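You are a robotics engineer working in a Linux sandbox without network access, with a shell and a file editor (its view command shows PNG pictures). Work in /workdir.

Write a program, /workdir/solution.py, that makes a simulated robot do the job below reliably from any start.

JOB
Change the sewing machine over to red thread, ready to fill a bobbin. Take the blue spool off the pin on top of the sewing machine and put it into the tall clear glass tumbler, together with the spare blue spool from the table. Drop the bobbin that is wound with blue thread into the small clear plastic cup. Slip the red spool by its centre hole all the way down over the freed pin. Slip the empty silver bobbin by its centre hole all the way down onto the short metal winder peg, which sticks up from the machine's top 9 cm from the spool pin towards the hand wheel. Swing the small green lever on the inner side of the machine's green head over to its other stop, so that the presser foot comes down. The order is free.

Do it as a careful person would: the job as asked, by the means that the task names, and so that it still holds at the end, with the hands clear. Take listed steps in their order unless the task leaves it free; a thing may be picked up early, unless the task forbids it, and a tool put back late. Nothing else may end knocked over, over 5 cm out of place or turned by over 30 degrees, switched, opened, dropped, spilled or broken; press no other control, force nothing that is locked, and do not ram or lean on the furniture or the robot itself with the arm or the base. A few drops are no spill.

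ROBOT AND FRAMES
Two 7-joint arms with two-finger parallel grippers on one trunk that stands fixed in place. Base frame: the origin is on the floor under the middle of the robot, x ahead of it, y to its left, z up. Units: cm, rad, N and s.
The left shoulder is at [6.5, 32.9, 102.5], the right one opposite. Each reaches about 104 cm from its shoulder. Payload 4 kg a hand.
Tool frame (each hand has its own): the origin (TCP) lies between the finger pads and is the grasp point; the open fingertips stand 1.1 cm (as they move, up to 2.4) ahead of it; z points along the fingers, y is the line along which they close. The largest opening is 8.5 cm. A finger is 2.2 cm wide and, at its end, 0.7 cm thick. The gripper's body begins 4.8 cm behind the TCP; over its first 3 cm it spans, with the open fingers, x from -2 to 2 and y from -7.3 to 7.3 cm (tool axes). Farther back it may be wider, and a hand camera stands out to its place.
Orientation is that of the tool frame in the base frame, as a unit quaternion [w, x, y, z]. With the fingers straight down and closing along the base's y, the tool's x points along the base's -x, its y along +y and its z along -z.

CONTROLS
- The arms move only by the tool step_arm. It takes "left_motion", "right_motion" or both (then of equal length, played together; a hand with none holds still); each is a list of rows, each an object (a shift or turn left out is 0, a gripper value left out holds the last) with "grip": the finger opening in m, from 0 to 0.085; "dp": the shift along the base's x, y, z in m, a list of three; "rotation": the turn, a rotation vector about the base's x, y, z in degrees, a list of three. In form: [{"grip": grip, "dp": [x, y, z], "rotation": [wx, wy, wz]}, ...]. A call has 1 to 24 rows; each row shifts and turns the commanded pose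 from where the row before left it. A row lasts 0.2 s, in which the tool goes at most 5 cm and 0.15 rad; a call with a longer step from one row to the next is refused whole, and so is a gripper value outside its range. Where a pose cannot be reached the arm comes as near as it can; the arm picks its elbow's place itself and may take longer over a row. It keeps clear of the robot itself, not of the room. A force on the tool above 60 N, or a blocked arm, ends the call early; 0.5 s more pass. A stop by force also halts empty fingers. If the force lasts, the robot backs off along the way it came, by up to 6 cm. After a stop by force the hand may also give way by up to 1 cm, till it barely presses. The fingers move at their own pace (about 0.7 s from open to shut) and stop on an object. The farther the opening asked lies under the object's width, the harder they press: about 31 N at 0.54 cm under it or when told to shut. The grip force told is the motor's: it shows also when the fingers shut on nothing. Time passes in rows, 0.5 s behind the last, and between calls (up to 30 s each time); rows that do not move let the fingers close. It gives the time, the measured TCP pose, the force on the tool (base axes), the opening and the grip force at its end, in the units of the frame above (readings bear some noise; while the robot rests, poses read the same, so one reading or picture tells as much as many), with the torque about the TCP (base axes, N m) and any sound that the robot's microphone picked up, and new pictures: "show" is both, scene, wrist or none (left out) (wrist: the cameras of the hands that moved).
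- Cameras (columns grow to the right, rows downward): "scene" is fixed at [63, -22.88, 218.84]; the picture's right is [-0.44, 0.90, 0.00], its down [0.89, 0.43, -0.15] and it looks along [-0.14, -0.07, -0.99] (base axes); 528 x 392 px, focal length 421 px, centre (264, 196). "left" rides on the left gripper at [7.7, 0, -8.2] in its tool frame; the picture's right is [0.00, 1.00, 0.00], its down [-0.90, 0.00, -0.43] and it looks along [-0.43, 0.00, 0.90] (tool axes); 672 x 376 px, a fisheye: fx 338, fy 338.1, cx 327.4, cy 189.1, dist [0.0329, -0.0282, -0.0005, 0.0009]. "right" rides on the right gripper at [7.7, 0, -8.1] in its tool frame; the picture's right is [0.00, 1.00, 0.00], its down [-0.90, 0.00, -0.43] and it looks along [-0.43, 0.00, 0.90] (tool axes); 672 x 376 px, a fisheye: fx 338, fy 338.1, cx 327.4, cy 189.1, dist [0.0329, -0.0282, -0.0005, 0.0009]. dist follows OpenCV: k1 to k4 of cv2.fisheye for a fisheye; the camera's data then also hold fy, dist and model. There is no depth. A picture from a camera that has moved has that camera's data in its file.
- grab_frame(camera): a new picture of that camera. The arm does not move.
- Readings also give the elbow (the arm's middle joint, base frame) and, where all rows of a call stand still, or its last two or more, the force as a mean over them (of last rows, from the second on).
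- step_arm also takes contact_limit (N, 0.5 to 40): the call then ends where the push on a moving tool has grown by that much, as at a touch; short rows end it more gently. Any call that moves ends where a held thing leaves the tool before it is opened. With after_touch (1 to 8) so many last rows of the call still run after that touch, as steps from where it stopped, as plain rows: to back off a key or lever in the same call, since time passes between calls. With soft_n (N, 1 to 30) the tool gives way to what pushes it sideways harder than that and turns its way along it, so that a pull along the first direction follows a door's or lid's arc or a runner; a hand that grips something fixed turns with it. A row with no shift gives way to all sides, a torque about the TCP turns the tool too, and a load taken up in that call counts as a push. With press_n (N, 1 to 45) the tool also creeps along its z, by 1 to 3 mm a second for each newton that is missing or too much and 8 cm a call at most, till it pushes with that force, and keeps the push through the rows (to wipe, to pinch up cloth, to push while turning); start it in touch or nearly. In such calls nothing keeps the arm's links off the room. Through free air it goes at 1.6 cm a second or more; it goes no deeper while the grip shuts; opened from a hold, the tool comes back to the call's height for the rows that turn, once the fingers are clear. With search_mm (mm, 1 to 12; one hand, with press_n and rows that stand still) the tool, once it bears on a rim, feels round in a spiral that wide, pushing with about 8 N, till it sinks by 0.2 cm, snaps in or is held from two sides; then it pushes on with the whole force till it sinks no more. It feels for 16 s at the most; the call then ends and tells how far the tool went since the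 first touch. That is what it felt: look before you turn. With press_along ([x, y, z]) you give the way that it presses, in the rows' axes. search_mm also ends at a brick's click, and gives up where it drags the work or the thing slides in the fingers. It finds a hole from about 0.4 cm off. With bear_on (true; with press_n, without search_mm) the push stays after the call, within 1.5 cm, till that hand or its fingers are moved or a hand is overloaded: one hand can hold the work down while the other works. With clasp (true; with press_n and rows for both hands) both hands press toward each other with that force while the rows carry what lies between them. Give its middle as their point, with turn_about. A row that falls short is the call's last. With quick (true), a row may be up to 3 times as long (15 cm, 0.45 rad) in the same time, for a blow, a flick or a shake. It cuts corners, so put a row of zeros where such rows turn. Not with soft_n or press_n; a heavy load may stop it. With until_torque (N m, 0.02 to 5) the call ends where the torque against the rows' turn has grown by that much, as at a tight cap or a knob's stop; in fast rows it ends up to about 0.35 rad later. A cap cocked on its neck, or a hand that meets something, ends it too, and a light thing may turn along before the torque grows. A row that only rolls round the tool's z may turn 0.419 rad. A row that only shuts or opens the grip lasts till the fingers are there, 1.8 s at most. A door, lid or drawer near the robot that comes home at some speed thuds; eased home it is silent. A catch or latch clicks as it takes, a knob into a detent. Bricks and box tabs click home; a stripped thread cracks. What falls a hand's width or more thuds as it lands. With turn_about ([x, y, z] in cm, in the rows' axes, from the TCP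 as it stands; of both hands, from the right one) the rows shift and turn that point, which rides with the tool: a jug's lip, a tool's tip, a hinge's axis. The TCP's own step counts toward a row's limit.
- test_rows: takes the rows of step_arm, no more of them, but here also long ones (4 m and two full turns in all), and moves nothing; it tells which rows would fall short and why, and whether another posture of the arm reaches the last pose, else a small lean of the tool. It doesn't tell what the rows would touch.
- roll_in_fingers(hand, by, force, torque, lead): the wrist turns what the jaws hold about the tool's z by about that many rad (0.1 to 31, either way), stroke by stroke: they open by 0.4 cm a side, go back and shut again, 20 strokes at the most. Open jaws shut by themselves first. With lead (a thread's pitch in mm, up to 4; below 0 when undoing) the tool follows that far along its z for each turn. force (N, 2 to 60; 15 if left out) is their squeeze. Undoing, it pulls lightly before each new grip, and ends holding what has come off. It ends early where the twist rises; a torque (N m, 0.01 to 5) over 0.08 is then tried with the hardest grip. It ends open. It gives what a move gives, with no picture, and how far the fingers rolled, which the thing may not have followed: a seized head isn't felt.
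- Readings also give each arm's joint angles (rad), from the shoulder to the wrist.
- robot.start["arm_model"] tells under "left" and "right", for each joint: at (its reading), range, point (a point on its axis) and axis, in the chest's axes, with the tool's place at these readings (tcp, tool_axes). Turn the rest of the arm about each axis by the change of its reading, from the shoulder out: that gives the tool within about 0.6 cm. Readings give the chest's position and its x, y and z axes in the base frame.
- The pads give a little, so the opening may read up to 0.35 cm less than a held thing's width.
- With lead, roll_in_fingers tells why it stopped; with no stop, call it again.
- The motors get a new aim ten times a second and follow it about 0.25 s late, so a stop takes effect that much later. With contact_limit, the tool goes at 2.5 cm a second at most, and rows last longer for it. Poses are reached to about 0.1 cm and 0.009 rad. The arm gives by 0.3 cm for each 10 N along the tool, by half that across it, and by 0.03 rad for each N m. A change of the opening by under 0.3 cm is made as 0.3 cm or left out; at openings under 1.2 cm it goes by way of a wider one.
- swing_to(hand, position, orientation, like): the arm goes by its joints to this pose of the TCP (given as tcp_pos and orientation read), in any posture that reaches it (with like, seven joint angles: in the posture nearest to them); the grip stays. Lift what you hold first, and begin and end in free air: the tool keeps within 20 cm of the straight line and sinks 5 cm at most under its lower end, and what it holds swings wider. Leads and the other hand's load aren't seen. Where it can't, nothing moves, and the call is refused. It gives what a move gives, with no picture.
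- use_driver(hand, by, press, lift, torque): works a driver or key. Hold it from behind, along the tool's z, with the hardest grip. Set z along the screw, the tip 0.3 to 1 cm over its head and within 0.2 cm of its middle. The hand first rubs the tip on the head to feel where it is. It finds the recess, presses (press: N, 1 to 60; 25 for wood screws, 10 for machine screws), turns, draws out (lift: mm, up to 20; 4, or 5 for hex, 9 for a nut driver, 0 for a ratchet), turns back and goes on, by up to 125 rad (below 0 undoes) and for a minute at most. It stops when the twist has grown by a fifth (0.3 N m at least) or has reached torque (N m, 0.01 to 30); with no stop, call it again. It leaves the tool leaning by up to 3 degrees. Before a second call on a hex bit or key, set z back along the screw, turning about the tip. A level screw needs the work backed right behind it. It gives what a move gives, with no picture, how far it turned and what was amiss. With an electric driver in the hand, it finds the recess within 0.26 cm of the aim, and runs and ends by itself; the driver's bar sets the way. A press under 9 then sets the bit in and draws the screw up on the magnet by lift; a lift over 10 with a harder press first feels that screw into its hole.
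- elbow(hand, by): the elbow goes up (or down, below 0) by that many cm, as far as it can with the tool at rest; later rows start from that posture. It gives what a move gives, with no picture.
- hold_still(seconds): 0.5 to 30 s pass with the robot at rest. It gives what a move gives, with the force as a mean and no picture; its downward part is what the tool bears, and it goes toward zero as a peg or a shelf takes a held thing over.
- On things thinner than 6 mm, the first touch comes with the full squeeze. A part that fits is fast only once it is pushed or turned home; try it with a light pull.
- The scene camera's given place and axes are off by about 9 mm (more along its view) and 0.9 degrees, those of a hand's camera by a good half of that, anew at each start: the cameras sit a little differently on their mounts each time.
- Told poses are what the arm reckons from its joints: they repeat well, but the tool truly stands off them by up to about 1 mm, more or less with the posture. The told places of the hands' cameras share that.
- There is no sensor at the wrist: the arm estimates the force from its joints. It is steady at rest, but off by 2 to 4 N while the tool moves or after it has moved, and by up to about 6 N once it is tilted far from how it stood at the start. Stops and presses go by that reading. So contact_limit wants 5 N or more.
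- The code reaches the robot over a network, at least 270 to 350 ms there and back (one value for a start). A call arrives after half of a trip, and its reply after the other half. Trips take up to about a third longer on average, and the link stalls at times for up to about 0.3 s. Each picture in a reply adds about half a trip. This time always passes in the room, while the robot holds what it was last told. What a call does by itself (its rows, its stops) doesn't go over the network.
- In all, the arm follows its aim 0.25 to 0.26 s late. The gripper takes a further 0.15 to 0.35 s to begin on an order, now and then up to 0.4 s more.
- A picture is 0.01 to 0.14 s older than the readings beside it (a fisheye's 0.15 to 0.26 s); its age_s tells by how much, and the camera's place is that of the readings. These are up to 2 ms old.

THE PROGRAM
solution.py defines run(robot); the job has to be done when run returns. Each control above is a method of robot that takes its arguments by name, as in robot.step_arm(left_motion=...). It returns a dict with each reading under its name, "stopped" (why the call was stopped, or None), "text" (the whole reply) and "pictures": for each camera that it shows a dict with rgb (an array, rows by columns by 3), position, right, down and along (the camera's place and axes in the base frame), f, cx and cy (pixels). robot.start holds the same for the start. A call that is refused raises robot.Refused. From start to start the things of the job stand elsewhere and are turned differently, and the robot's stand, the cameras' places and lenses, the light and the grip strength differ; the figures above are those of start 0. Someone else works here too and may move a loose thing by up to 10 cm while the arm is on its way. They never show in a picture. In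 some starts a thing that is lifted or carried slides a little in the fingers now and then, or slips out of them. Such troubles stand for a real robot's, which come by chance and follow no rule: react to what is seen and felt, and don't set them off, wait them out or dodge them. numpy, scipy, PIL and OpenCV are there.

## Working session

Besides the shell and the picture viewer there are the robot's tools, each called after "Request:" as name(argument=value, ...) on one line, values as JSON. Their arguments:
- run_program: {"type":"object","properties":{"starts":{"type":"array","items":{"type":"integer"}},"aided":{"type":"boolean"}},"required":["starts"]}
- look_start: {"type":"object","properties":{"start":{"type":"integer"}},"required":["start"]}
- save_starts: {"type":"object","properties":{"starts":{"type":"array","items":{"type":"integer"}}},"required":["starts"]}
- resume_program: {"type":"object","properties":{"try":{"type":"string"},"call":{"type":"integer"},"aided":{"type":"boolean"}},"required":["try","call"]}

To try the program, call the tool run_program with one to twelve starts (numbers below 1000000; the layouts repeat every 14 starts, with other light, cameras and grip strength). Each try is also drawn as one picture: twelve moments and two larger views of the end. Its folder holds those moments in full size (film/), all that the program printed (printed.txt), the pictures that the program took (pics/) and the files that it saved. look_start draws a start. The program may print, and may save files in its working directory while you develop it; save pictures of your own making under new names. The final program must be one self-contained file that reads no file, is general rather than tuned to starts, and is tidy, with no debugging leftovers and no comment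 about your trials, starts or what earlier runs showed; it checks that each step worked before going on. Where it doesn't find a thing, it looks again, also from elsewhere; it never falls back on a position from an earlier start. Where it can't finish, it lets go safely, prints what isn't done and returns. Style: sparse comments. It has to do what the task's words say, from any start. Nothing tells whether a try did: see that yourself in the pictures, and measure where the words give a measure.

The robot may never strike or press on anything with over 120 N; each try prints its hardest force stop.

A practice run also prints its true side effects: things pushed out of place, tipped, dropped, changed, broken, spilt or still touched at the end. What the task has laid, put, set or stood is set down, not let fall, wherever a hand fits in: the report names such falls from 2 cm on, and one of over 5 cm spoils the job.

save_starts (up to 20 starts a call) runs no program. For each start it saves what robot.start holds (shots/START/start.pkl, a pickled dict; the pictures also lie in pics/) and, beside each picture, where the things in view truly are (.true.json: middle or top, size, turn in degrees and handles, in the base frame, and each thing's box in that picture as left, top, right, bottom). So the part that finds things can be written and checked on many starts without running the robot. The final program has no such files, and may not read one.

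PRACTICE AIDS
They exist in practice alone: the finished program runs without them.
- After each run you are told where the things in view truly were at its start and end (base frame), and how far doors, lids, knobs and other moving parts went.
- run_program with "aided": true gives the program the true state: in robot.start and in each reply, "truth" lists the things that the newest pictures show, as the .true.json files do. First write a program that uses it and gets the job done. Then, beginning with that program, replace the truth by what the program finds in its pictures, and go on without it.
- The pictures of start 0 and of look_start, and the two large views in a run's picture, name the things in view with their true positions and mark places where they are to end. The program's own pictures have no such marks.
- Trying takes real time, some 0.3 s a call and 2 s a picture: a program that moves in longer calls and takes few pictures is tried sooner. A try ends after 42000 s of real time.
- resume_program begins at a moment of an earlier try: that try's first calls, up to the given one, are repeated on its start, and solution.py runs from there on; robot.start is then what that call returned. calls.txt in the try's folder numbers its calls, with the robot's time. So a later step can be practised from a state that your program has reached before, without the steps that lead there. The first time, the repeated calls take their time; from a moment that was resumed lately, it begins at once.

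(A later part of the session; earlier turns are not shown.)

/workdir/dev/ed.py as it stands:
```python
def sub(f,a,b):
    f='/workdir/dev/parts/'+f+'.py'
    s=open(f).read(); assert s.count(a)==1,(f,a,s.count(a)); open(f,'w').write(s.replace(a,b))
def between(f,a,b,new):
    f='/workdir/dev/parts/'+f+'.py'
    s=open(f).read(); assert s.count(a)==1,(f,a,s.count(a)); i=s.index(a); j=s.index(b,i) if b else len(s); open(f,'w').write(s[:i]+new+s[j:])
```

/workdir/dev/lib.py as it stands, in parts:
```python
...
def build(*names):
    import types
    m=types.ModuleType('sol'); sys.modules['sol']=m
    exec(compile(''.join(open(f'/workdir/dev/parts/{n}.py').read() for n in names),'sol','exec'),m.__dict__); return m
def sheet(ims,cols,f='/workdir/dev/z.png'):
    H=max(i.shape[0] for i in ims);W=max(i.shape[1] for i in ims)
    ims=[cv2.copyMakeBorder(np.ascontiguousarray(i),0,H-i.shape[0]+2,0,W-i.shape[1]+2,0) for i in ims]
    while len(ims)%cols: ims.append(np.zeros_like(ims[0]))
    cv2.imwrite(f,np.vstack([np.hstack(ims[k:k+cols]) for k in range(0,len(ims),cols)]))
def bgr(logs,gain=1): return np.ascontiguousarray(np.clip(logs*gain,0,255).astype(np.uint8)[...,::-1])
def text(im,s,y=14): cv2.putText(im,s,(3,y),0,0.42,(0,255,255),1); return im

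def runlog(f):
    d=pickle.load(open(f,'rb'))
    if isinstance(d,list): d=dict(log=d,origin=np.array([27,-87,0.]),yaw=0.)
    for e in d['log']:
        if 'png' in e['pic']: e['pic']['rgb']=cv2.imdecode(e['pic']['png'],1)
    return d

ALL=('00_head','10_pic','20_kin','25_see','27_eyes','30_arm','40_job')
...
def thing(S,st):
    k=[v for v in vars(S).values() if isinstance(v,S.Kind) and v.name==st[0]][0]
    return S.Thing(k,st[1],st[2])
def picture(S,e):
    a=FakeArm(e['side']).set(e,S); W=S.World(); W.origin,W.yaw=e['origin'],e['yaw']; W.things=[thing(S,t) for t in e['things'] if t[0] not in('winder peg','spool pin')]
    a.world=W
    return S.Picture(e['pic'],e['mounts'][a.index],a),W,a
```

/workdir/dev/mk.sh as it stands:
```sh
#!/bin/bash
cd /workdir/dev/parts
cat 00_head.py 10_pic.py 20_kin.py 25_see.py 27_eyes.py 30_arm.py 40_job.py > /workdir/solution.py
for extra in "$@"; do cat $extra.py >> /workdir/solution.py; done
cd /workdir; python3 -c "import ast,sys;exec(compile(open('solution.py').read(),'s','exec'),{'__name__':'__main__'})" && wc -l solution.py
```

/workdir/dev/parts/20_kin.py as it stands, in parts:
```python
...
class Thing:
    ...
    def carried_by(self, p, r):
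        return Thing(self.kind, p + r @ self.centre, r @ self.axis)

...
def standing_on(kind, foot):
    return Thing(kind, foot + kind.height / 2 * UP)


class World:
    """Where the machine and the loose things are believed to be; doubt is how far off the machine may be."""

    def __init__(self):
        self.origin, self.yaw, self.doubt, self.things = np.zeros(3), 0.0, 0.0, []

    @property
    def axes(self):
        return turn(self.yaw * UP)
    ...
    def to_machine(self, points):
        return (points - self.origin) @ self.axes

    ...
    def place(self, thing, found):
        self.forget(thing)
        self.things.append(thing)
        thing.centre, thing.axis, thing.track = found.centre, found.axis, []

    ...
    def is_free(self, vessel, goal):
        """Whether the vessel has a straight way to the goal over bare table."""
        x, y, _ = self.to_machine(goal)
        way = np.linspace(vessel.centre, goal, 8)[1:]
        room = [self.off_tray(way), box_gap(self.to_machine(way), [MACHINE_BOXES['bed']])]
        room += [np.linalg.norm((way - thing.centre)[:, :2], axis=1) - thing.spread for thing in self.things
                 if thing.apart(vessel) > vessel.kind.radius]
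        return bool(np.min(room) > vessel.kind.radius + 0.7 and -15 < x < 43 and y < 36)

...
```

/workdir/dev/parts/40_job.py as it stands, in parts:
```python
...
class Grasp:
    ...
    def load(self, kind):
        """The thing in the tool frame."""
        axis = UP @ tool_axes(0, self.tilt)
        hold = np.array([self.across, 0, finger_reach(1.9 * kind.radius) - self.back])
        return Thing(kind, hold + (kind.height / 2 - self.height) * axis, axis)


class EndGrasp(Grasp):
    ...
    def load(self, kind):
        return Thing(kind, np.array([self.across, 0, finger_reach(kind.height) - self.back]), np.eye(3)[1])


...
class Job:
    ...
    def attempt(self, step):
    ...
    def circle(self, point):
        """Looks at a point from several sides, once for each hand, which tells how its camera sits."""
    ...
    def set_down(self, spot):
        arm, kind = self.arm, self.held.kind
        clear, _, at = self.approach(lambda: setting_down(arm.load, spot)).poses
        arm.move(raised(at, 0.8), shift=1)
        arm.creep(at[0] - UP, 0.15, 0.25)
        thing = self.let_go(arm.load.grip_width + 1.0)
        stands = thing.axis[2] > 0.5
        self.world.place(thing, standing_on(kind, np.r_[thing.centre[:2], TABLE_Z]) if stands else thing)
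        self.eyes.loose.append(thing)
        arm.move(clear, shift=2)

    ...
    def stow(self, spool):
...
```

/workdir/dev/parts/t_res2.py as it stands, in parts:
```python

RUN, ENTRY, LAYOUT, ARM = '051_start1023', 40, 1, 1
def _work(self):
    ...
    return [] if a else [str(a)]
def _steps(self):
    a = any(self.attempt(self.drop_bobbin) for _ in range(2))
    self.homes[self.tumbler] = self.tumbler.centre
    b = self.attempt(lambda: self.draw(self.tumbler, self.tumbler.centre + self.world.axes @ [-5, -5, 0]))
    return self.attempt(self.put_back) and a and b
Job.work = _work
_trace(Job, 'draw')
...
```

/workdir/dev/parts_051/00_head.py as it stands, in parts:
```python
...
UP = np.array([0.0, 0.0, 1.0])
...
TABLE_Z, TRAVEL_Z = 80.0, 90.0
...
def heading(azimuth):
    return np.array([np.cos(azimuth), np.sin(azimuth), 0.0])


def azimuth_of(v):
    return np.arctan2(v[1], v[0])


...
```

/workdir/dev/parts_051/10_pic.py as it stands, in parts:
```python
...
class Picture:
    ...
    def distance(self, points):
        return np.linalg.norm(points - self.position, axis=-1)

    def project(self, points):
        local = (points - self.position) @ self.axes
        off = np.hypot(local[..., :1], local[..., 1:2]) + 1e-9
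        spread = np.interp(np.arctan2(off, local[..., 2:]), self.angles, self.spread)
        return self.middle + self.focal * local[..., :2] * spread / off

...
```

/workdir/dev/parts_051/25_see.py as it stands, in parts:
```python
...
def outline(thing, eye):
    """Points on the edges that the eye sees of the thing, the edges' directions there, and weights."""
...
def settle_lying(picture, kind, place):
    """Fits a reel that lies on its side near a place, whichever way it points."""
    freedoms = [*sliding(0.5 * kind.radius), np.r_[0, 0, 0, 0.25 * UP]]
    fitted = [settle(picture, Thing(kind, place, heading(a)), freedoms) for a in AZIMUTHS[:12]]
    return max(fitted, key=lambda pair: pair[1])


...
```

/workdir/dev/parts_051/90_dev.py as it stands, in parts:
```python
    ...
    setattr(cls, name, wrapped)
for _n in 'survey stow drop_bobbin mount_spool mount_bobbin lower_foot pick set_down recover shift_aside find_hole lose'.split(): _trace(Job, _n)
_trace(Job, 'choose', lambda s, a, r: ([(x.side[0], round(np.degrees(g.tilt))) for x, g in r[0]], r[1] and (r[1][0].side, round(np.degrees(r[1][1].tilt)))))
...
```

View /workdir/dev/z.png

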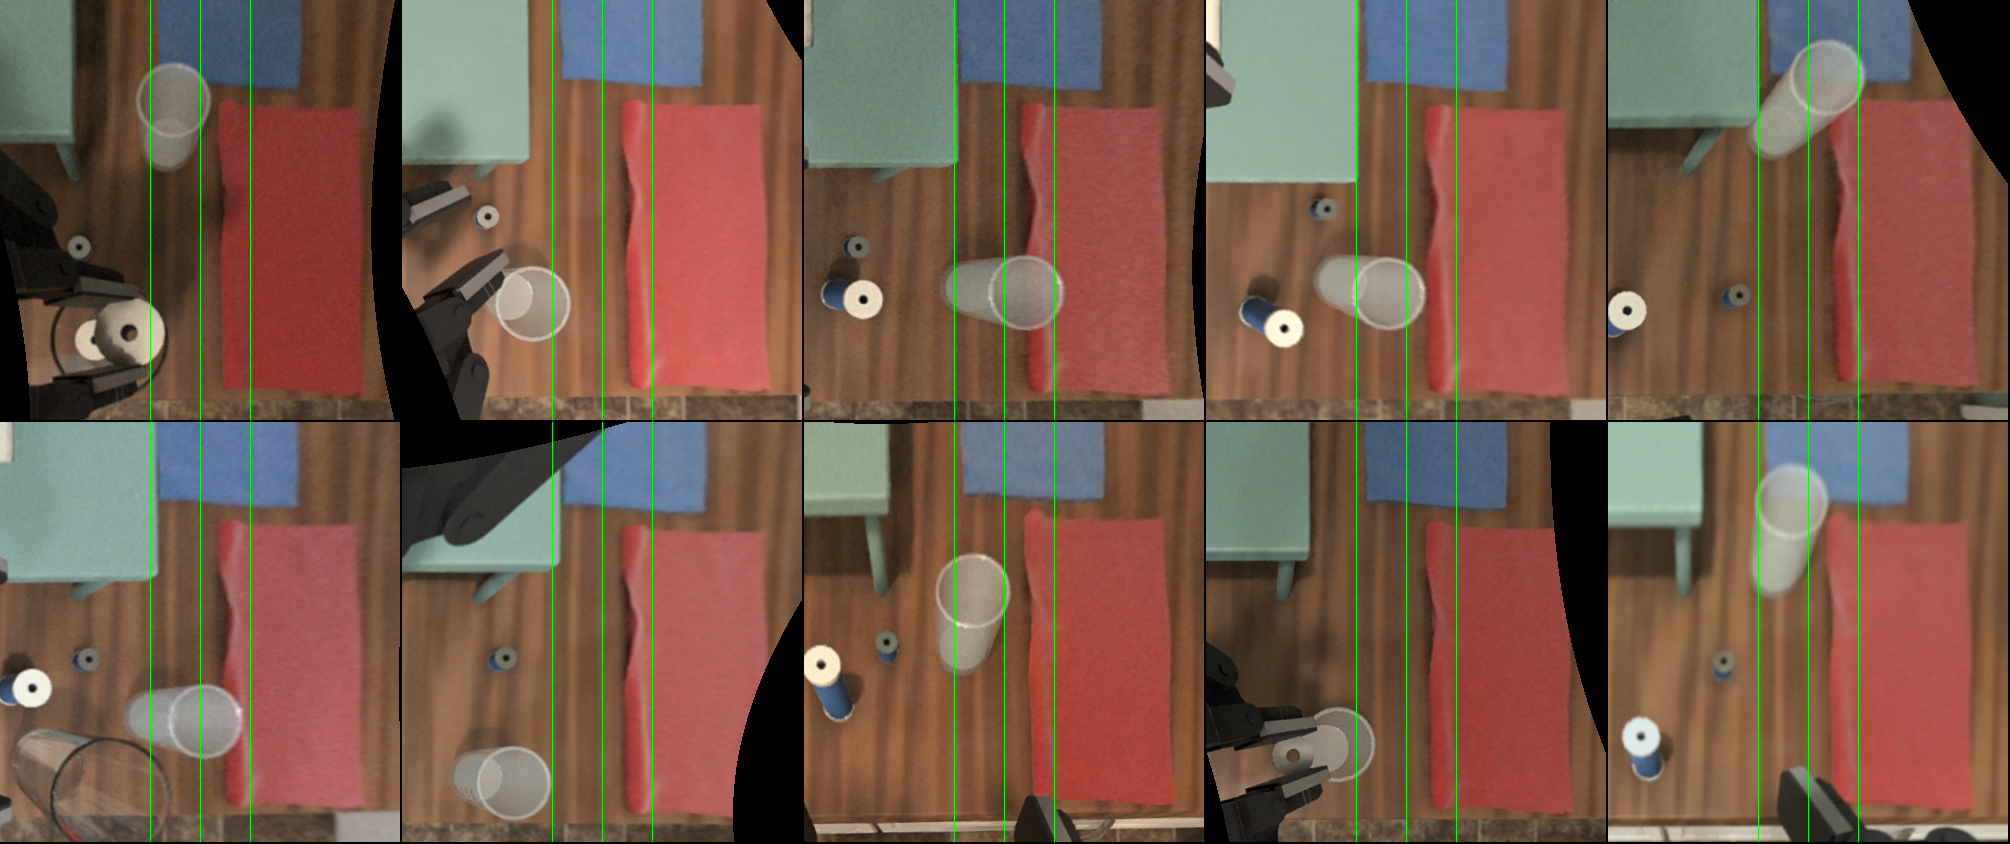

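Request:
resume_program(try="051_start1023", call=201)

```text
start 1023: the program ran to its end; ended at 590 s after 134 calls; force stops 0; side effects: none; picture: runs/052_start1023/film.png
truly, at the start (base frame, cm): thread spool middle [80.6, -42.4, 111.5], turned 135.0 degrees; tumbler middle [64.6, -8.3, 84.6], turned 132.0 degrees; thread spool middle [78.8, -4.8, 82.5], turned 161.0 degrees; bobbin middle [88.4, -3.5, 80.6], turned 135.0 degrees; dosing cup middle [84.5, 3.5, 82.6], turned 65.0 degrees; thread spool middle [54.7, -18.6, 82.5], turned -88.0 degrees; spool pin top [80.6, -42.4, 109.1], turned -135.0 degrees; bobbin middle [61.6, -15.8, 80.6], turned -40.0 degrees; bobbin winder top [73.2, -47.0, 109.4], turned -135.0 degrees; presser foot lever middle [84.0, -27.8, 97.7], turned to 50.0 degrees (shut 0.0, open 50.0); thimble middle [42.4, -35.4, 81.0], turned 135.0 degrees; sewing machine speed dial middle [66.7, -42.0, 99.0], turned to 55.0 degrees (shut 0.0, open 110.0); sewing machine power switch middle [64.6, -44.1, 90.5], turned to -0.0 degrees (shut 0.0, open 50.0); sewing machine hand wheel middle [66.9, -53.3, 102.5], turned to -0.0 degrees (shut 0.0, open 360.0); bobbin winder slider middle [73.5, -42.6, 109.8], slid to 0.0 (shut 0.0, open 2.0); bobbin winder spindle middle [73.2, -47.0, 109.7], turned to 0.0 degrees (shut 0.0, open 360.0)
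truly, at the end (base frame, cm): thread spool middle [65.1, -7.1, 83.7], turned -161.0 degrees; tumbler middle [64.3, -8.6, 84.6], turned 126.0 degrees; thread spool middle [63.5, -9.9, 83.7], turned -178.0 degrees; dosing cup middle [80.8, -3.1, 82.6], turned 60.0 degrees; thread spool middle [80.6, -42.4, 111.5], turned -138.0 degrees; spool pin top [80.6, -42.4, 109.1], turned -135.0 degrees; bobbin middle [73.2, -47.0, 110.0], turned -66.0 degrees; bobbin winder top [73.2, -47.0, 109.4], turned -138.0 degrees; presser foot lever middle [84.0, -27.8, 97.7], turned to 49.7 degrees (shut 0.0, open 50.0); thimble middle [42.4, -35.4, 81.0], turned 135.0 degrees; sewing machine speed dial middle [66.7, -42.0, 99.0], turned to 55.0 degrees (shut 0.0, open 110.0); sewing machine power switch middle [64.6, -44.1, 90.5], turned to -0.0 degrees (shut 0.0, open 50.0); sewing machine hand wheel middle [66.9, -53.3, 102.5], turned to 0.0 degrees (shut 0.0, open 360.0); bobbin winder slider middle [73.5, -42.6, 109.8], slid to 0.0 (shut 0.0, open 2.0)
truly, parts that move: presser foot lever turns from 0 (shut) to 50 (open) degrees: 50 at the start, 49.7 to 50 on the way, 49.7 at the end; sewing machine speed dial turns from 0 (shut) to 110 (open) degrees: 55 at the start, 55 to 55 on the way, 55 at the end; sewing machine power switch turns from 0 (shut) to 50 (open) degrees: -0 at the start, -0 to -0 on the way, -0 at the end; sewing machine hand wheel turns from 0 (shut) to 360 (open) degrees: -0 at the start, -0 to -0 on the way, 0 at the end; bobbin winder slider slides from 0 (shut) to 20 (open) mm: 0 at the start, 0 to 0 on the way, 0 at the end; bobbin winder spindle turns from 0 (shut) to 360 (open) degrees: 0 at the start, -3.4 to 0 on the way, -3.4 at the end; sewing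 machine run button slides from 0 (shut) to 3 (open) mm: -0 at the start, -0 to -0 on the way, -0 at the end; bobbin cover slides from 0 (shut) to 36 (open) mm: 0 at the start, 0 to 0 on the way, 0 at the end
Not done: False
```

```bash
cd /workdir; grep -v choose runs/052_start1023/trace.txt | cut -c1-170 | head -120
```

```text
drop_bobbin t 336.3
shift_aside blue bobbin   t 336.3
draw cup [31.14 30.72 82.6 ] t 336.3
    reach right az -60 q [ 0.68  0.99  0.08  0.95 -2.26 -0.81  1.72] cpu0.3
    grip 1.8 1.84 [2.8 0.4 0.2]
  [0] t347 make_room.draw.approach r cpu0.4: blue_bobbin yaw 0.2
  [1] t351 make_room.draw.approach r cpu0.2: cup blue_bobbin yaw 0.2
    feel False left [-0.02  0.02 -0.1 ] cpu0.0
    grip 0 0.64 [1.3 0.8 1.6]
    grip 1.8 1.8 [ 0.8  0.4 -0.2]
    reach right az -60 q [ 0.72  0.89 -0.06  1.01 -2.38 -0.98  1.78] cpu0.1
  [2] t366 draw.verify.view r cpu0.1: tumbler cup blue_bobbin yaw 0.2
    verify True cpu0.2
pick blue bobbin right tilt35 t 366.2
    reach right az -45 q [ 0.38  0.98 -0.29  0.81 -2.48 -0.9   2.37] cpu0.3
    grip 2.7300000000000004 2.68 [ 1.1  0.  -1.3]
  [3] t373 shift_aside.pick.approach r cpu0.3: blue_bobbin yaw 0.2
  [4] t378 shift_aside.pick.approach r cpu0.3: blue_bobbin yaw 0.2
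    feel False left [0.03 0.02 0.01] cpu0.0
    grip 0 1.84 [0.9 0.1 0.3]
    load[5] [-0.69 -0.06  2.13] pitch 35.0 change [-0.05 -0.06 -0.03] 0.0 op 1.84
set_down [-8. 24. 80.] t 388.1
    reach right az -105 q [ 0.37  0.53 -0.04  1.7  -2.37 -0.99  1.23] cpu0.4
    load[6] [-0.79 -0.05  2.06] pitch 35.0 change [-0.1   0.01 -0.07] 0.0 op 1.8
  [6] t398 shift_aside.set_down.approach r cpu0.4:  yaw 0.2
   STOPPED stopped in row 5 (right hand): the held thing left the tool; the commanded pose is now the measured one t 400.6
Trouble: the blue bobbin left the fingers
recover t 400.6
lose blue bobbin t 400.6
    grip 7 7.08 [ 0.9  0.7 -1.1]
drop_bobbin t 404.5
    reach right az -105 q [ 0.88  0.68 -0.03  1.64 -2.25 -1.42  0.75] cpu0.1
  [7] t409 drop_bobbin.search.view r cpu2.9: tumbler yaw 0.2
    reach right az -60 q [ 0.83  0.57 -0.09  1.87 -1.7  -0.9   0.88] cpu0.1
  [8] t417 drop_bobbin.search.view r cpu3.0: tumbler cup yaw 0.2
    reach right az -75 q [ 0.95  0.46 -0.12  2.1  -1.9  -1.11  0.66] cpu0.1
  [9] t423 drop_bobbin.search.view r cpu1.9: tumbler cup blue_bobbin yaw 0.2
shift_aside blue bobbin   t 423.4
pick blue bobbin right tilt135 t 423.4
    reach right az -91 q [ 0.4   0.45  0.04  1.97 -1.98 -0.76  1.07] cpu0.1
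    grip 2.7300000000000004 2.72 [ 1.  -0.2 -0.7]
  [10] t433 shift_aside.pick.approach r cpu0.4: blue_bobbin yaw 0.2
  [11] t438 shift_aside.pick.approach r cpu0.4: blue_bobbin yaw 0.2
    feel False left [-0.01  0.03  0.01] cpu0.0
    grip 0 2.08 [-0.2  0.3 -0.3]
    load[12] [-0.42 -0.04  1.76] pitch 135.0 change [ 0.18 -0.04 -0.18] 0.0 op 2.08
set_down [-6. 26. 80.] t 447.2
    reach right az -90 q [ 0.52  0.5  -0.02  1.91 -2.01 -0.87  0.99] cpu0.1
    load[13] [-0.42 -0.09  1.76] pitch 135.0 change [ 0.   -0.05  0.  ] 0.0 op 2.08
  [13] t454 shift_aside.set_down.approach r cpu0.3:  yaw 0.2
    load[14] [-0.31 -0.07  1.64] pitch 135.0 change [ 0.12  0.01 -0.12] 0.0 op 2.08
  [14] t458 shift_aside.set_down.approach r cpu0.3:  yaw 0.2
    creep True left [0.02 0.   1.29] lag [0.03 0.01 0.17] F [ 0.4 -0.9  2.6] cpu0.0
    grip 3.1 3.08 [ 1.  -0.6 -0.4]
    let_go (array([ 57.47, -27.92,  81.34]), 3.08) cpu0.0
draw cup [27.8  27.41 82.6 ] t 469.4
    reach right az -45 q [ 0.47  1.08 -0.45  0.65 -2.29 -1.03  2.25] cpu0.3
    grip 1.8 1.76 [ 1.8  0.  -0.5]
  [15] t476 put_back.draw.approach r cpu0.4: cup yaw 0.2
  [16] t480 put_back.draw.approach r cpu0.3: cup yaw 0.2
    feel False left [-0.01  0.01 -0.02] cpu0.0
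    grip 0 0.68 [ 1.4 -0.4 -0.4]
    grip 1.8 1.8 [ 1.6 -0.5  0.4]
    reach right az -45 q [ 0.41  0.72 -0.31  1.41 -2.13 -0.67  1.85] cpu0.1
  [17] t495 draw.verify.view r cpu0.3: cup yaw 0.2
    verify True cpu0.4
shift_aside blue bobbin   t 494.8
pick blue bobbin right tilt90 t 494.8
    reach right az -90 q [-0.35  0.72 -0.83  1.36 -2.61 -1.29  1.86] cpu0.3
    grip 2.7300000000000004 2.68 [-1.5  1.1 -1.5]
  [18] t506 shift_aside.pick.approach r cpu0.4: tumbler blue_bobbin yaw 0.2
  [19] t510 shift_aside.pick.approach r cpu0.5: blue_bobbin yaw 0.2
    feel False left [-0.   -0.03  0.01] cpu0.0
    grip 0 1.04 [-2.5  0.  12.2]
    grip 3.3 3.32 [-1.4  0.6 -0.4]
Trouble: the fingers missed the blue bobbin
recover t 516.9
    grip 7 7.04 [-1.4  0.5 -0.7]
draw tumbler [ 7.93 30.29 84.6 ] t 520.9
    reach right az -75 q [ 0.08  0.85 -0.82  0.96 -2.48 -1.5   1.89] cpu0.3
    grip 1.8 1.84 [ 0.   0.4 -1. ]
  [20] t527 _steps.draw.approach r cpu1.8: tumbler cup blue_bobbin yaw 0.2
  [21] t532 _steps.draw.approach r cpu0.2: tumbler cup blue_bobbin yaw 0.2
    feel False left [-0.05 -0.05 -0.05] cpu0.0
    grip 0 0.52 [ 0.2  0.9 -0.6]
    grip 1.8 1.8 [-0.7  0.8  0.8]
    reach right az -75 q [ 0.39  0.6  -0.6   1.67 -2.01 -1.18  1.13] cpu0.1
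  [22] t548 draw.verify.view r cpu0.2: tumbler cup blue_bobbin yaw 0.2
    verify True cpu0.4
draw tumbler [12.93 35.29 84.6 ] t 547.9
    reach right az -120 q [ 0.04  0.77 -0.66  1.06 -2.62 -1.48  1.21] cpu0.3
    grip 1.8 1.8 [-1.   0.2 -0.3]
  [23] t554 put_back.draw.approach r cpu0.2: tumbler cup blue_bobbin yaw 0.2
  [24] t558 put_back.draw.approach r cpu0.2: tumbler cup blue_bobbin yaw 0.2
    feel False left [ 0.04 -0.01  0.  ] cpu0.0
    grip 0 0.52 [-0.3  1.4  0.5]
    grip 1.8 1.8 [-1.2 -0.1  0.6]
    reach right az -105 q [ 0.76  0.93 -0.02  0.73 -2.62 -1.62  1.31] cpu0.1
  [25] t575 draw.verify.view r cpu0.2: tumbler cup blue_bobbin yaw 0.2
    verify True cpu0.3
    park right cpu0.0
Not done: False
mounts [[ 0.    0.    0.    0.    0.    0.  ]
 [ 0.95 -0.77  0.42 -0.65  0.54  0.65]] end t 589.7
```

```bash
cd /workdir/dev; cat > b5.py <<'E'
from lib import *
S=build(*ALL); L=runlog(sys.argv[1])['log']; name=sys.argv[2]; ims=[]
for k in map(int,sys.argv[3:]):
    P,W,a=picture(S,L[k]); c=[thing(S,t) for t in L[k+1]['things'] if t[0]==name]
    if not c:
        c=[a.load.carried_by(*a.pose)] if a.load else [S.settle_lying(P,t.kind,t.centre)[0] for t in W.things if t.kind.name==name]
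    t=c[0]; u=P.project(t.centre); R=int(2.2*max(t.kind.radius,t.kind.height/2)*338/P.distance(t.centre)); z=330/(2*R)
    M=np.array([[z,0,165-z*u[0]],[0,z,165-z*u[1]]]); im=cv2.warpAffine(bgr(P.rgb),M,(330,330)); raw=im.copy()
    pts,_,w=S.outline(t,P.position)
    for p in P.project(pts[w>0]): cv2.circle(im,tuple((M@[*p,1]).astype(int)),1,(0,255,0),-1)
    ims.append(np.vstack([text(raw,f'{k} {W.to_machine(t.centre)} {t.axis@W.axes}'),im]))
sheet(ims,6)
E
python b5.py ../runs/052_start1023/log.pkl 'blue bobbin' 11 12 14 18 19 20
```

```text
(no output)
```

View /workdir/dev/z.png

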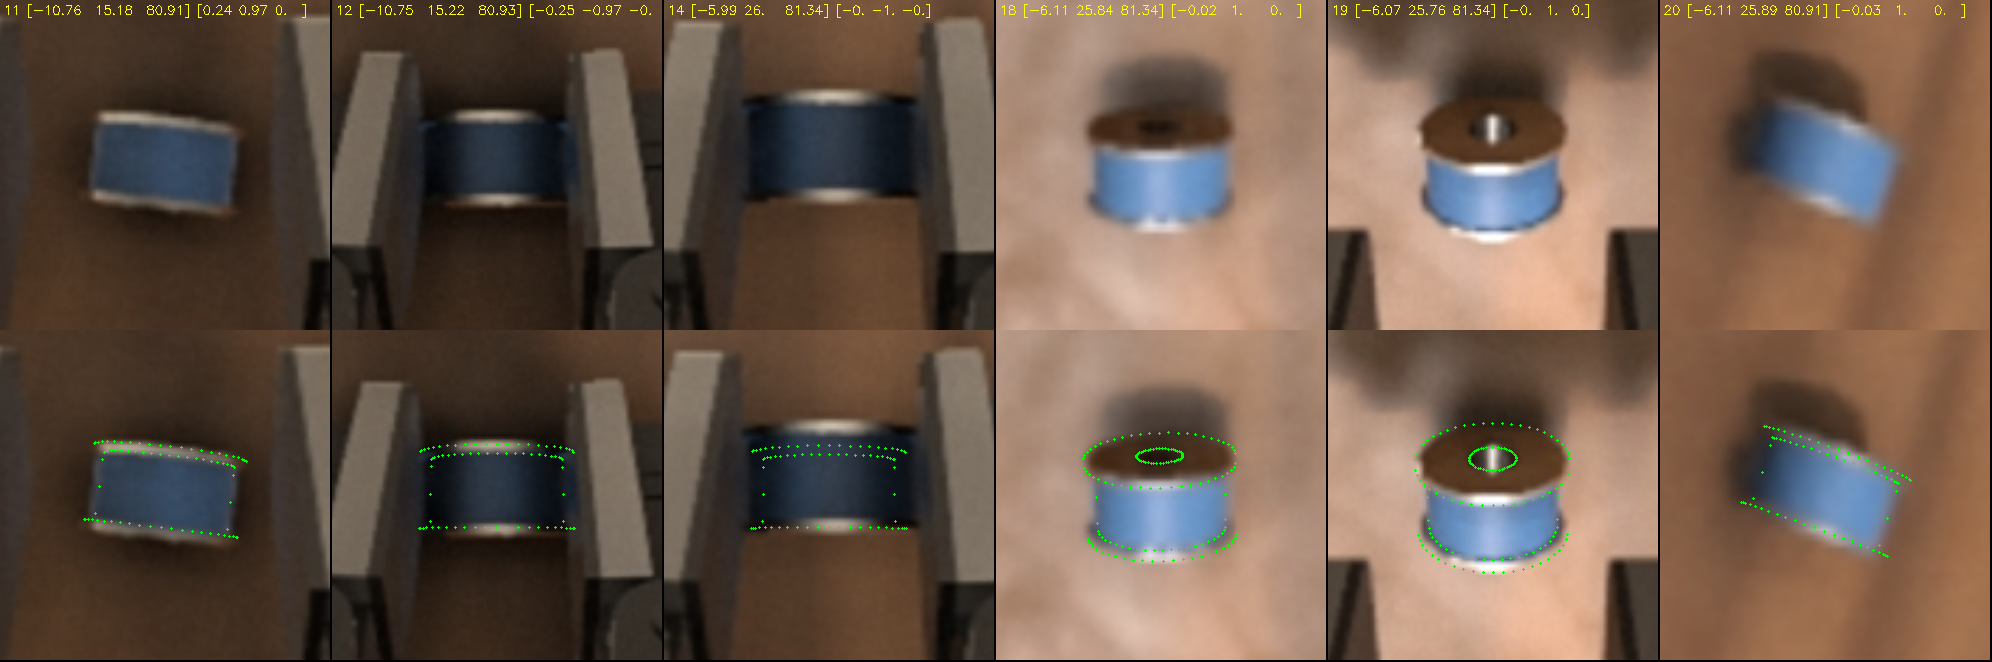

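```bash
cd /workdir/dev; cat > /tmp/e.py <<'E'
import sys; sys.path.insert(0,'/workdir/dev')
from ed import *
sub('20_kin','''        return bool(np.min(room) > vessel.kind.radius + 0.7 and -15 < x < 43 and y < 36)''','''        return bool(np.min(room) > vessel.kind.radius + 0.7 and -15 < x < 46 - vessel.kind.radius and 13 < y < 36)''')
sub('20_kin','''class World:''','''def lying_on(kind, spot, azimuth):
    return Thing(kind, spot + 0.87 * kind.radius * UP, heading(azimuth))


class World:''')
sub('40_job','''        stands = thing.axis[2] > 0.5
        self.world.place(thing, standing_on(kind, np.r_[thing.centre[:2], TABLE_Z]) if stands else thing)
''','''        spot, stands = np.r_[thing.centre[:2], TABLE_Z], thing.axis[2] > 0.5
        self.world.place(thing, standing_on(kind, spot) if stands else lying_on(kind, spot, azimuth_of(thing.axis)))
''')
sub('t_res2',"'051_start1023', 40, 1, 1","'051_start1031', 13, 9, 1")
between('t_res2','def _steps(self):','Job.work','''def _steps(self):
    return any(self.attempt(lambda: self.stow(self.spare)) for _ in range(3))
''')
E
python /tmp/e.py; ./mk.sh 90_dev t_res2
```

```text
2134 solution.py
```

Request:
resume_program(try="051_start1031", call=45)

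```text
start 1031: the program ran to its end; ended at 245 s after 95 calls; force stops 0; side effects: none; picture: runs/053_start1031/film.png
truly, at the start (base frame, cm): thread spool middle [57.0, -57.0, 111.5], turned 90.0 degrees; tumbler middle [67.5, -25.2, 84.6], turned 85.0 degrees; thread spool middle [82.1, -20.3, 82.5], turned -95.0 degrees; bobbin middle [91.1, -32.7, 80.6], turned 154.0 degrees; dosing cup middle [93.5, -24.2, 82.6], turned 66.0 degrees; thread spool middle [57.6, -34.5, 82.5], turned -27.0 degrees; spool pin top [57.0, -57.0, 109.1], turned 180.0 degrees; bobbin middle [60.5, -27.0, 80.6], turned 9.0 degrees; bobbin winder top [48.5, -55.0, 109.4], turned 180.0 degrees; presser foot lever middle [69.7, -49.1, 97.7], turned to 50.0 degrees (shut 0.0, open 50.0); sewing machine hand wheel middle [39.6, -55.0, 102.5], turned to -0.0 degrees (shut 0.0, open 360.0); sewing machine plug middle [35.0, -83.7, 100.0], turned -180.0 degrees; bobbin winder spindle middle [48.5, -55.0, 109.7], turned to 0.0 degrees (shut 0.0, open 360.0); sewing machine cord middle [38.2, -76.4, 84.1]; bobbin winder slider middle [51.8, -52.1, 109.8], slid to 0.0 (shut 0.0, open 2.0); sewing machine speed dial middle [47.5, -46.9, 99.0], turned to 55.0 degrees (shut 0.0, open 110.0)
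truly, at the end (base frame, cm): thread spool middle [57.0, -57.0, 111.5], turned 90.0 degrees; tumbler middle [67.5, -25.2, 84.6], turned 85.0 degrees; thread spool middle [66.7, -23.8, 83.7], turned 96.0 degrees; bobbin middle [91.1, -32.7, 80.6], turned 154.0 degrees; dosing cup middle [93.5, -24.2, 82.6], turned 66.0 degrees; thread spool middle [57.6, -34.5, 82.5], turned -27.0 degrees; spool pin top [57.0, -57.0, 109.1], turned 180.0 degrees; bobbin middle [60.5, -27.0, 80.6], turned 9.0 degrees; bobbin winder top [48.5, -55.0, 109.4], turned 180.0 degrees; presser foot lever middle [69.7, -49.1, 97.7], turned to 50.0 degrees (shut 0.0, open 50.0); sewing machine hand wheel middle [39.6, -55.0, 102.5], turned to -0.0 degrees (shut 0.0, open 360.0); sewing machine plug middle [35.0, -83.7, 100.0], turned -180.0 degrees; bobbin winder spindle middle [48.5, -55.0, 109.7], turned to 0.0 degrees (shut 0.0, open 360.0); bobbin winder slider middle [51.8, -52.1, 109.8], slid to 0.0 (shut 0.0, open 2.0); sewing machine cord middle [38.2, -76.4, 84.1]; sewing machine speed dial middle [47.5, -46.9, 99.0], turned to 55.0 degrees (shut 0.0, open 110.0)
truly, parts that move: presser foot lever turns from 0 (shut) to 50 (open) degrees: 50 at the start, 50 to 50 on the way, 50 at the end; sewing machine hand wheel turns from 0 (shut) to 360 (open) degrees: -0 at the start, -0 to -0 on the way, -0 at the end; bobbin winder spindle turns from 0 (shut) to 360 (open) degrees: 0 at the start, 0 to 0 on the way, 0 at the end; bobbin winder slider slides from 0 (shut) to 20 (open) mm: 0 at the start, 0 to 0 on the way, 0 at the end; sewing machine speed dial turns from 0 (shut) to 110 (open) degrees: 55 at the start, 55 to 55 on the way, 55 at the end; sewing machine power switch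 turns from 0 (shut) to 50 (open) degrees: -0 at the start, -0 to -0 on the way, -0 at the end; needle drawer slides from 0 (shut) to 336 (open) mm: 0 at the start, 0 to 0 on the way, 0 at the end; sewing machine run button slides from 0 (shut) to 3 (open) mm: -0 at the start, -0 to -0 on the way, -0 at the end
```

```bash
cd /workdir; grep -v -E 'choose|grip [1-9]' runs/053_start1031/trace.txt | cut -c1-150 | head -90
```

```text
stow blue spool t 90.3
shift_aside blue spool   t 90.3
pick blue spool right tilt103 t 90.3
    reach right az -31 q [-2.67 -1.16 -1.71  0.71 -1.13  1.58 -0.28] cpu0.1
  [0] t101 shift_aside.pick.approach r cpu0.9: blue_spool yaw 0.2
  [1] t105 shift_aside.pick.approach r cpu0.8: blue_spool yaw 0.2
    feel False left [-0.01 -0.    0.04] cpu0.0
    grip 0 4.99 [-0.4  2.9 -1. ]
    load[2] [-0.19  0.2   1.62] pitch -124.8 change [0.  0.2 0. ] -304.8 op 4.99
set_down [-6. 32. 80.] t 116.3
    reach right az -90 q [-2.04 -1.31 -1.29  1.47 -0.85  1.62 -1.04] cpu0.2
    load[3] [-0.19  0.18  1.62] pitch -18.2 change [ 0.   -0.01 -0.  ] 106.6 op 4.99
  [3] t121 shift_aside.set_down.approach r cpu0.5: tumbler empty_bobbin red_spool yaw 0.2
    load[4] [-0.19  0.22  1.62] pitch 0.7 change [-0.    0.04  0.  ] 18.9 op 4.99
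  [4] t125 shift_aside.set_down.approach r cpu0.6: empty_bobbin red_spool yaw 0.2
    creep True left [0.01 0.01 1.03] lag [0.01 0.02 0.13] F [-0.2  1.9  3.7] cpu0.0
    let_go (array([ 53.29, -24.96,  81.58]), 6.03) cpu0.0
shift_aside blue spool   t 137.0
pick blue spool right tilt68 t 137.0
    reach right az 180 q [-2.02 -1.22 -1.    2.13 -1.31  1.67 -2.02] cpu0.1
  [5] t144 shift_aside.pick.approach r cpu0.6: tumbler empty_bobbin red_spool blue_spool yaw 0.2
  [6] t148 shift_aside.pick.approach r cpu0.9: empty_bobbin blue_spool yaw 0.2
    feel False left [ 0.04 -0.03 -0.04] cpu0.0
    grip 0 3.07 [0.3 1.7 0.9]
    load[7] [-1.28  0.05  2.35] pitch 68.0 change [0.02 0.05 0.05] 0.0 op 3.07
set_down [-10.  22.  80.] t 157.8
    reach right az -105 q [-2.07 -1.56 -1.38  1.4  -0.41  1.58 -1.37] cpu0.4
    load[8] [-1.28  0.06  2.35] pitch 68.0 change [-0.    0.01 -0.01] 0.0 op 3.07
  [8] t164 shift_aside.set_down.approach r cpu0.7:  yaw 0.2
    load[9] [-1.27  0.05  2.37] pitch 68.0 change [ 0.01 -0.01  0.02] 0.0 op 3.07
  [9] t168 shift_aside.set_down.approach r cpu0.5: red_spool yaw 0.2
    creep True left [-0.04  0.02  1.04] lag [-0.04  0.02  0.37] F [ 0.1 -0.4 10.9] cpu0.0
    let_go (array([ 46.78, -34.98,  80.06]), 4.08) cpu0.0
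pick blue spool right tilt20 t 181.1
    reach right az -110 q [-2.21 -1.08 -1.42  1.58 -0.75  1.57 -1.19] cpu0.3
  [10] t187 fetch.pick.approach r cpu0.5: red_spool blue_spool blue_bobbin yaw 0.2
  [11] t190 fetch.pick.approach r cpu0.6: blue_spool yaw 0.2
    feel False left [0.   0.02 0.01] cpu0.0
    grip 0 3.07 [1.5 1.4 1.2]
    load[12] [-1.31  0.06  3.77] pitch 20.0 change [0.02 0.06 0.01] 0.0 op 3.07
    reach right az -60 q [-2.42 -1.02 -1.73  1.   -0.88  1.59 -0.75] cpu0.2
    load[13] [-1.3   0.05  3.77] pitch 20.0 change [ 0.01 -0.    0.  ] -0.0 op 3.07
  [13] t205 stow.lower_spool.approach r cpu0.4: tumbler cup empty_bobbin red_spool yaw 0.2
    count_spools (0, None) cpu0.1
    load[14] [-1.33  0.06  3.76] pitch 20.0 change [-0.02  0.01 -0.01] -0.0 op 3.07
  [14] t208 stow.lower_spool.approach r cpu0.4: tumbler cup empty_bobbin red_spool yaw 0.2
    feel False left [ 0.02  0.04 -0.02] cpu0.0
    load[15] [-1.33  0.05  3.76] pitch 20.0 change [-0.01 -0.01 -0.  ] -0.0 op 3.07
  [15] t213 stow.lower_spool.check_unmoved r cpu0.4: tumbler cup empty_bobbin red_spool yaw 0.2
    creep False left [ 0.04 -0.02 -0.01] lag [ 0.05 -0.02 -0.01] F [ 0.5  2.  -0.3] cpu0.0
    let_go (array([ 66.69, -23.83,  81.71]), 3.48) cpu0.0
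  [16] t236 _work._steps.stow r cpu0.2: tumbler cup empty_bobbin red_spool yaw 0.2
    count_spools (1, array([-0.74,  1.32, -0.  ])) cpu0.1
    park right cpu0.0
mounts [[ 0.    0.    0.    0.    0.    0.  ]
 [ 0.23 -0.27 -1.03 -0.42 -0.16  0.72]] end t 245.0
```

```bash
cd /workdir; cat dev/parts/t_slip.py; for d in runs/0[2345]*; do f=$d/trace.txt; [ -f $f ] || f=$d/printed.txt; grep -q -E 'left the (tool|fingers)' $f && ! grep -q 'def _play\|FORCED' $d/solution.py && { echo "== $d $(grep -c 'Not done' $f)"; grep -E -B6 'left the fingers' $f | grep -v -E 'choose|reach|count_sp|push' | cut -c1-140 | tail -5; }; done
```

```text
_SLIP = dict(left=None, done=set(), rng=None)
_pick0 = Job.pick
def _pick(self, thing, arm, grasp):
    if _SLIP['rng'] is None: _SLIP['rng'] = np.random.default_rng(int(abs(self.world.origin[0]) * 1e4))
    rng = _SLIP['rng']; _SLIP['left'] = None
    if thing not in _SLIP['done'] and rng.random() < 0.5: _SLIP['left'] = int(rng.integers(3, 24))
    _SLIP['done'].add(thing)
    return _pick0(self, thing, arm, grasp)
Job.pick = _pick
_play0 = Arm.play
def _play(self, rows, **limits):
    n = _SLIP['left']
    if self.load and n is not None and not limits:
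        if n < len(rows) and n < 22:
            _SLIP['left'] = None
            rows = [dict(r) for r in rows[:n + 2]]; rows[max(n - 1, 0)]['grip'] = (self.opening + 0.9) / 100
            self.link.call('step_arm', **{f'{self.side}_motion': rows}); self.grip(0); self.aim = self.pose
            print('EMULATED SLIP', self.load.kind.name, self.world.to_machine(self.pose[0]), 'op', self.opening)
            return _play0(self, [])
        _SLIP['left'] = max(n - len(rows), 1)
    return _play0(self, rows, **limits)
Arm.play = _play
== runs/026_start45 0
    feel False left [-0.01  0.03 -0.02] cpu0.0
    load[26] [-0.83 -0.06  1.85] pitch 45.0 change [ 0.02 -0.06  0.02] -0.0 op 2.97 err [-0.   -0.06 -0.  ] tilt 0 believed 0
   STOPPED stopped in row 6 (right hand): the held thing left the tool; the commanded pose is now the measured one t 154.6
   SOUND heard: thud t 154.6
Trouble: the red spool left the fingers
== runs/030_start48 0
  [25] t154 fetch.pick.approach l cpu0.5: red_spool[-0.07 -0.13] yaw 44.9
    feel False left [ 0.06 -0.05  0.01] cpu0.0
    load[26] [-0.87  0.01  1.81] pitch 45.0 change [-0.02  0.01 -0.02] -0.0 op 2.69 err [-0.12 -0.14 -0.01] tilt 0 believed 0
   STOPPED stopped in row 7 (left hand): the held thing left the tool; the commanded pose is now the measured one t 161.8
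Trouble: the red spool left the fingers
== runs/030_start54 0
    feel False left [-0.01  0.03  0.04] cpu0.0
    load[12] [-1.27  0.1   3.78] pitch 20.0 change [0.07 0.1  0.02] 0.0 op 3.0 err [-0.03 -0.12  0.04] tilt 0 believed 0
   STOPPED stopped in row 9 (right hand): the held thing left the tool; the commanded pose is now the measured one t 62.0
   SOUND heard: thud t 62.0
Trouble: the blue spool left the fingers
== runs/031_start49 0
    feel False left [-0.01  0.04  0.03] cpu0.0
    load[11] [-0.54  0.06  2.19] pitch 30.0 change [0.03 0.06 0.02] 0.0 op 1.99 err [-0.01  0.01  0.03] tilt 0 believed 0
   STOPPED stopped in row 17 (left hand): the held thing left the tool; the commanded pose is now the measured one t 56.7
   SOUND heard: thud t 56.7
Trouble: the empty bobbin left the fingers
== runs/045_start1014 0
  [24] t184 fetch.pick.approach l cpu0.5: red_spool yaw 44.8
    feel False left [-0.06 -0.01 -0.02] cpu0.0
    load[25] [-0.87 -0.08  1.81] pitch 45.0 change [-0.02 -0.08 -0.02] 0.0 op 2.73
   STOPPED stopped in row 9 (left hand): the held thing left the tool; the commanded pose is now the measured one t 193.1
Trouble: the red spool left the fingers
== runs/049_start1019 2
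    feel False left [-0.01  0.05 -0.04] cpu0.0
    load[36] [-0.8  -0.    2.12] pitch 45.0 change [-0.01 -0.   -0.01] 0.0 op 1.85
   STOPPED stopped in row 9 (left hand): the held thing left the tool; the commanded pose is now the measured one t 290.9
   SOUND heard: thud t 290.9
Trouble: the empty bobbin left the fingers
== runs/050_start1019 0
== runs/052_start1023 1
set_down [-8. 24. 80.] t 388.1
    load[6] [-0.79 -0.05  2.06] pitch 35.0 change [-0.1   0.01 -0.07] 0.0 op 1.8
  [6] t398 shift_aside.set_down.approach r cpu0.4:  yaw 0.2
   STOPPED stopped in row 5 (right hand): the held thing left the tool; the commanded pose is now the measured one t 400.6
Trouble: the blue bobbin left the fingers
```

```bash
cd /workdir/dev; echo "_trace(Job, 'draw')" > /tmp/x; sed -i "s/shift_aside find_hole lose'/shift_aside find_hole lose draw'/" parts/90_dev.py; sed -i "/^_trace(Job, 'draw')/d" parts/t_res2.py; ./mk.sh 90_dev t_slip
```

```text
2123 solution.py
```

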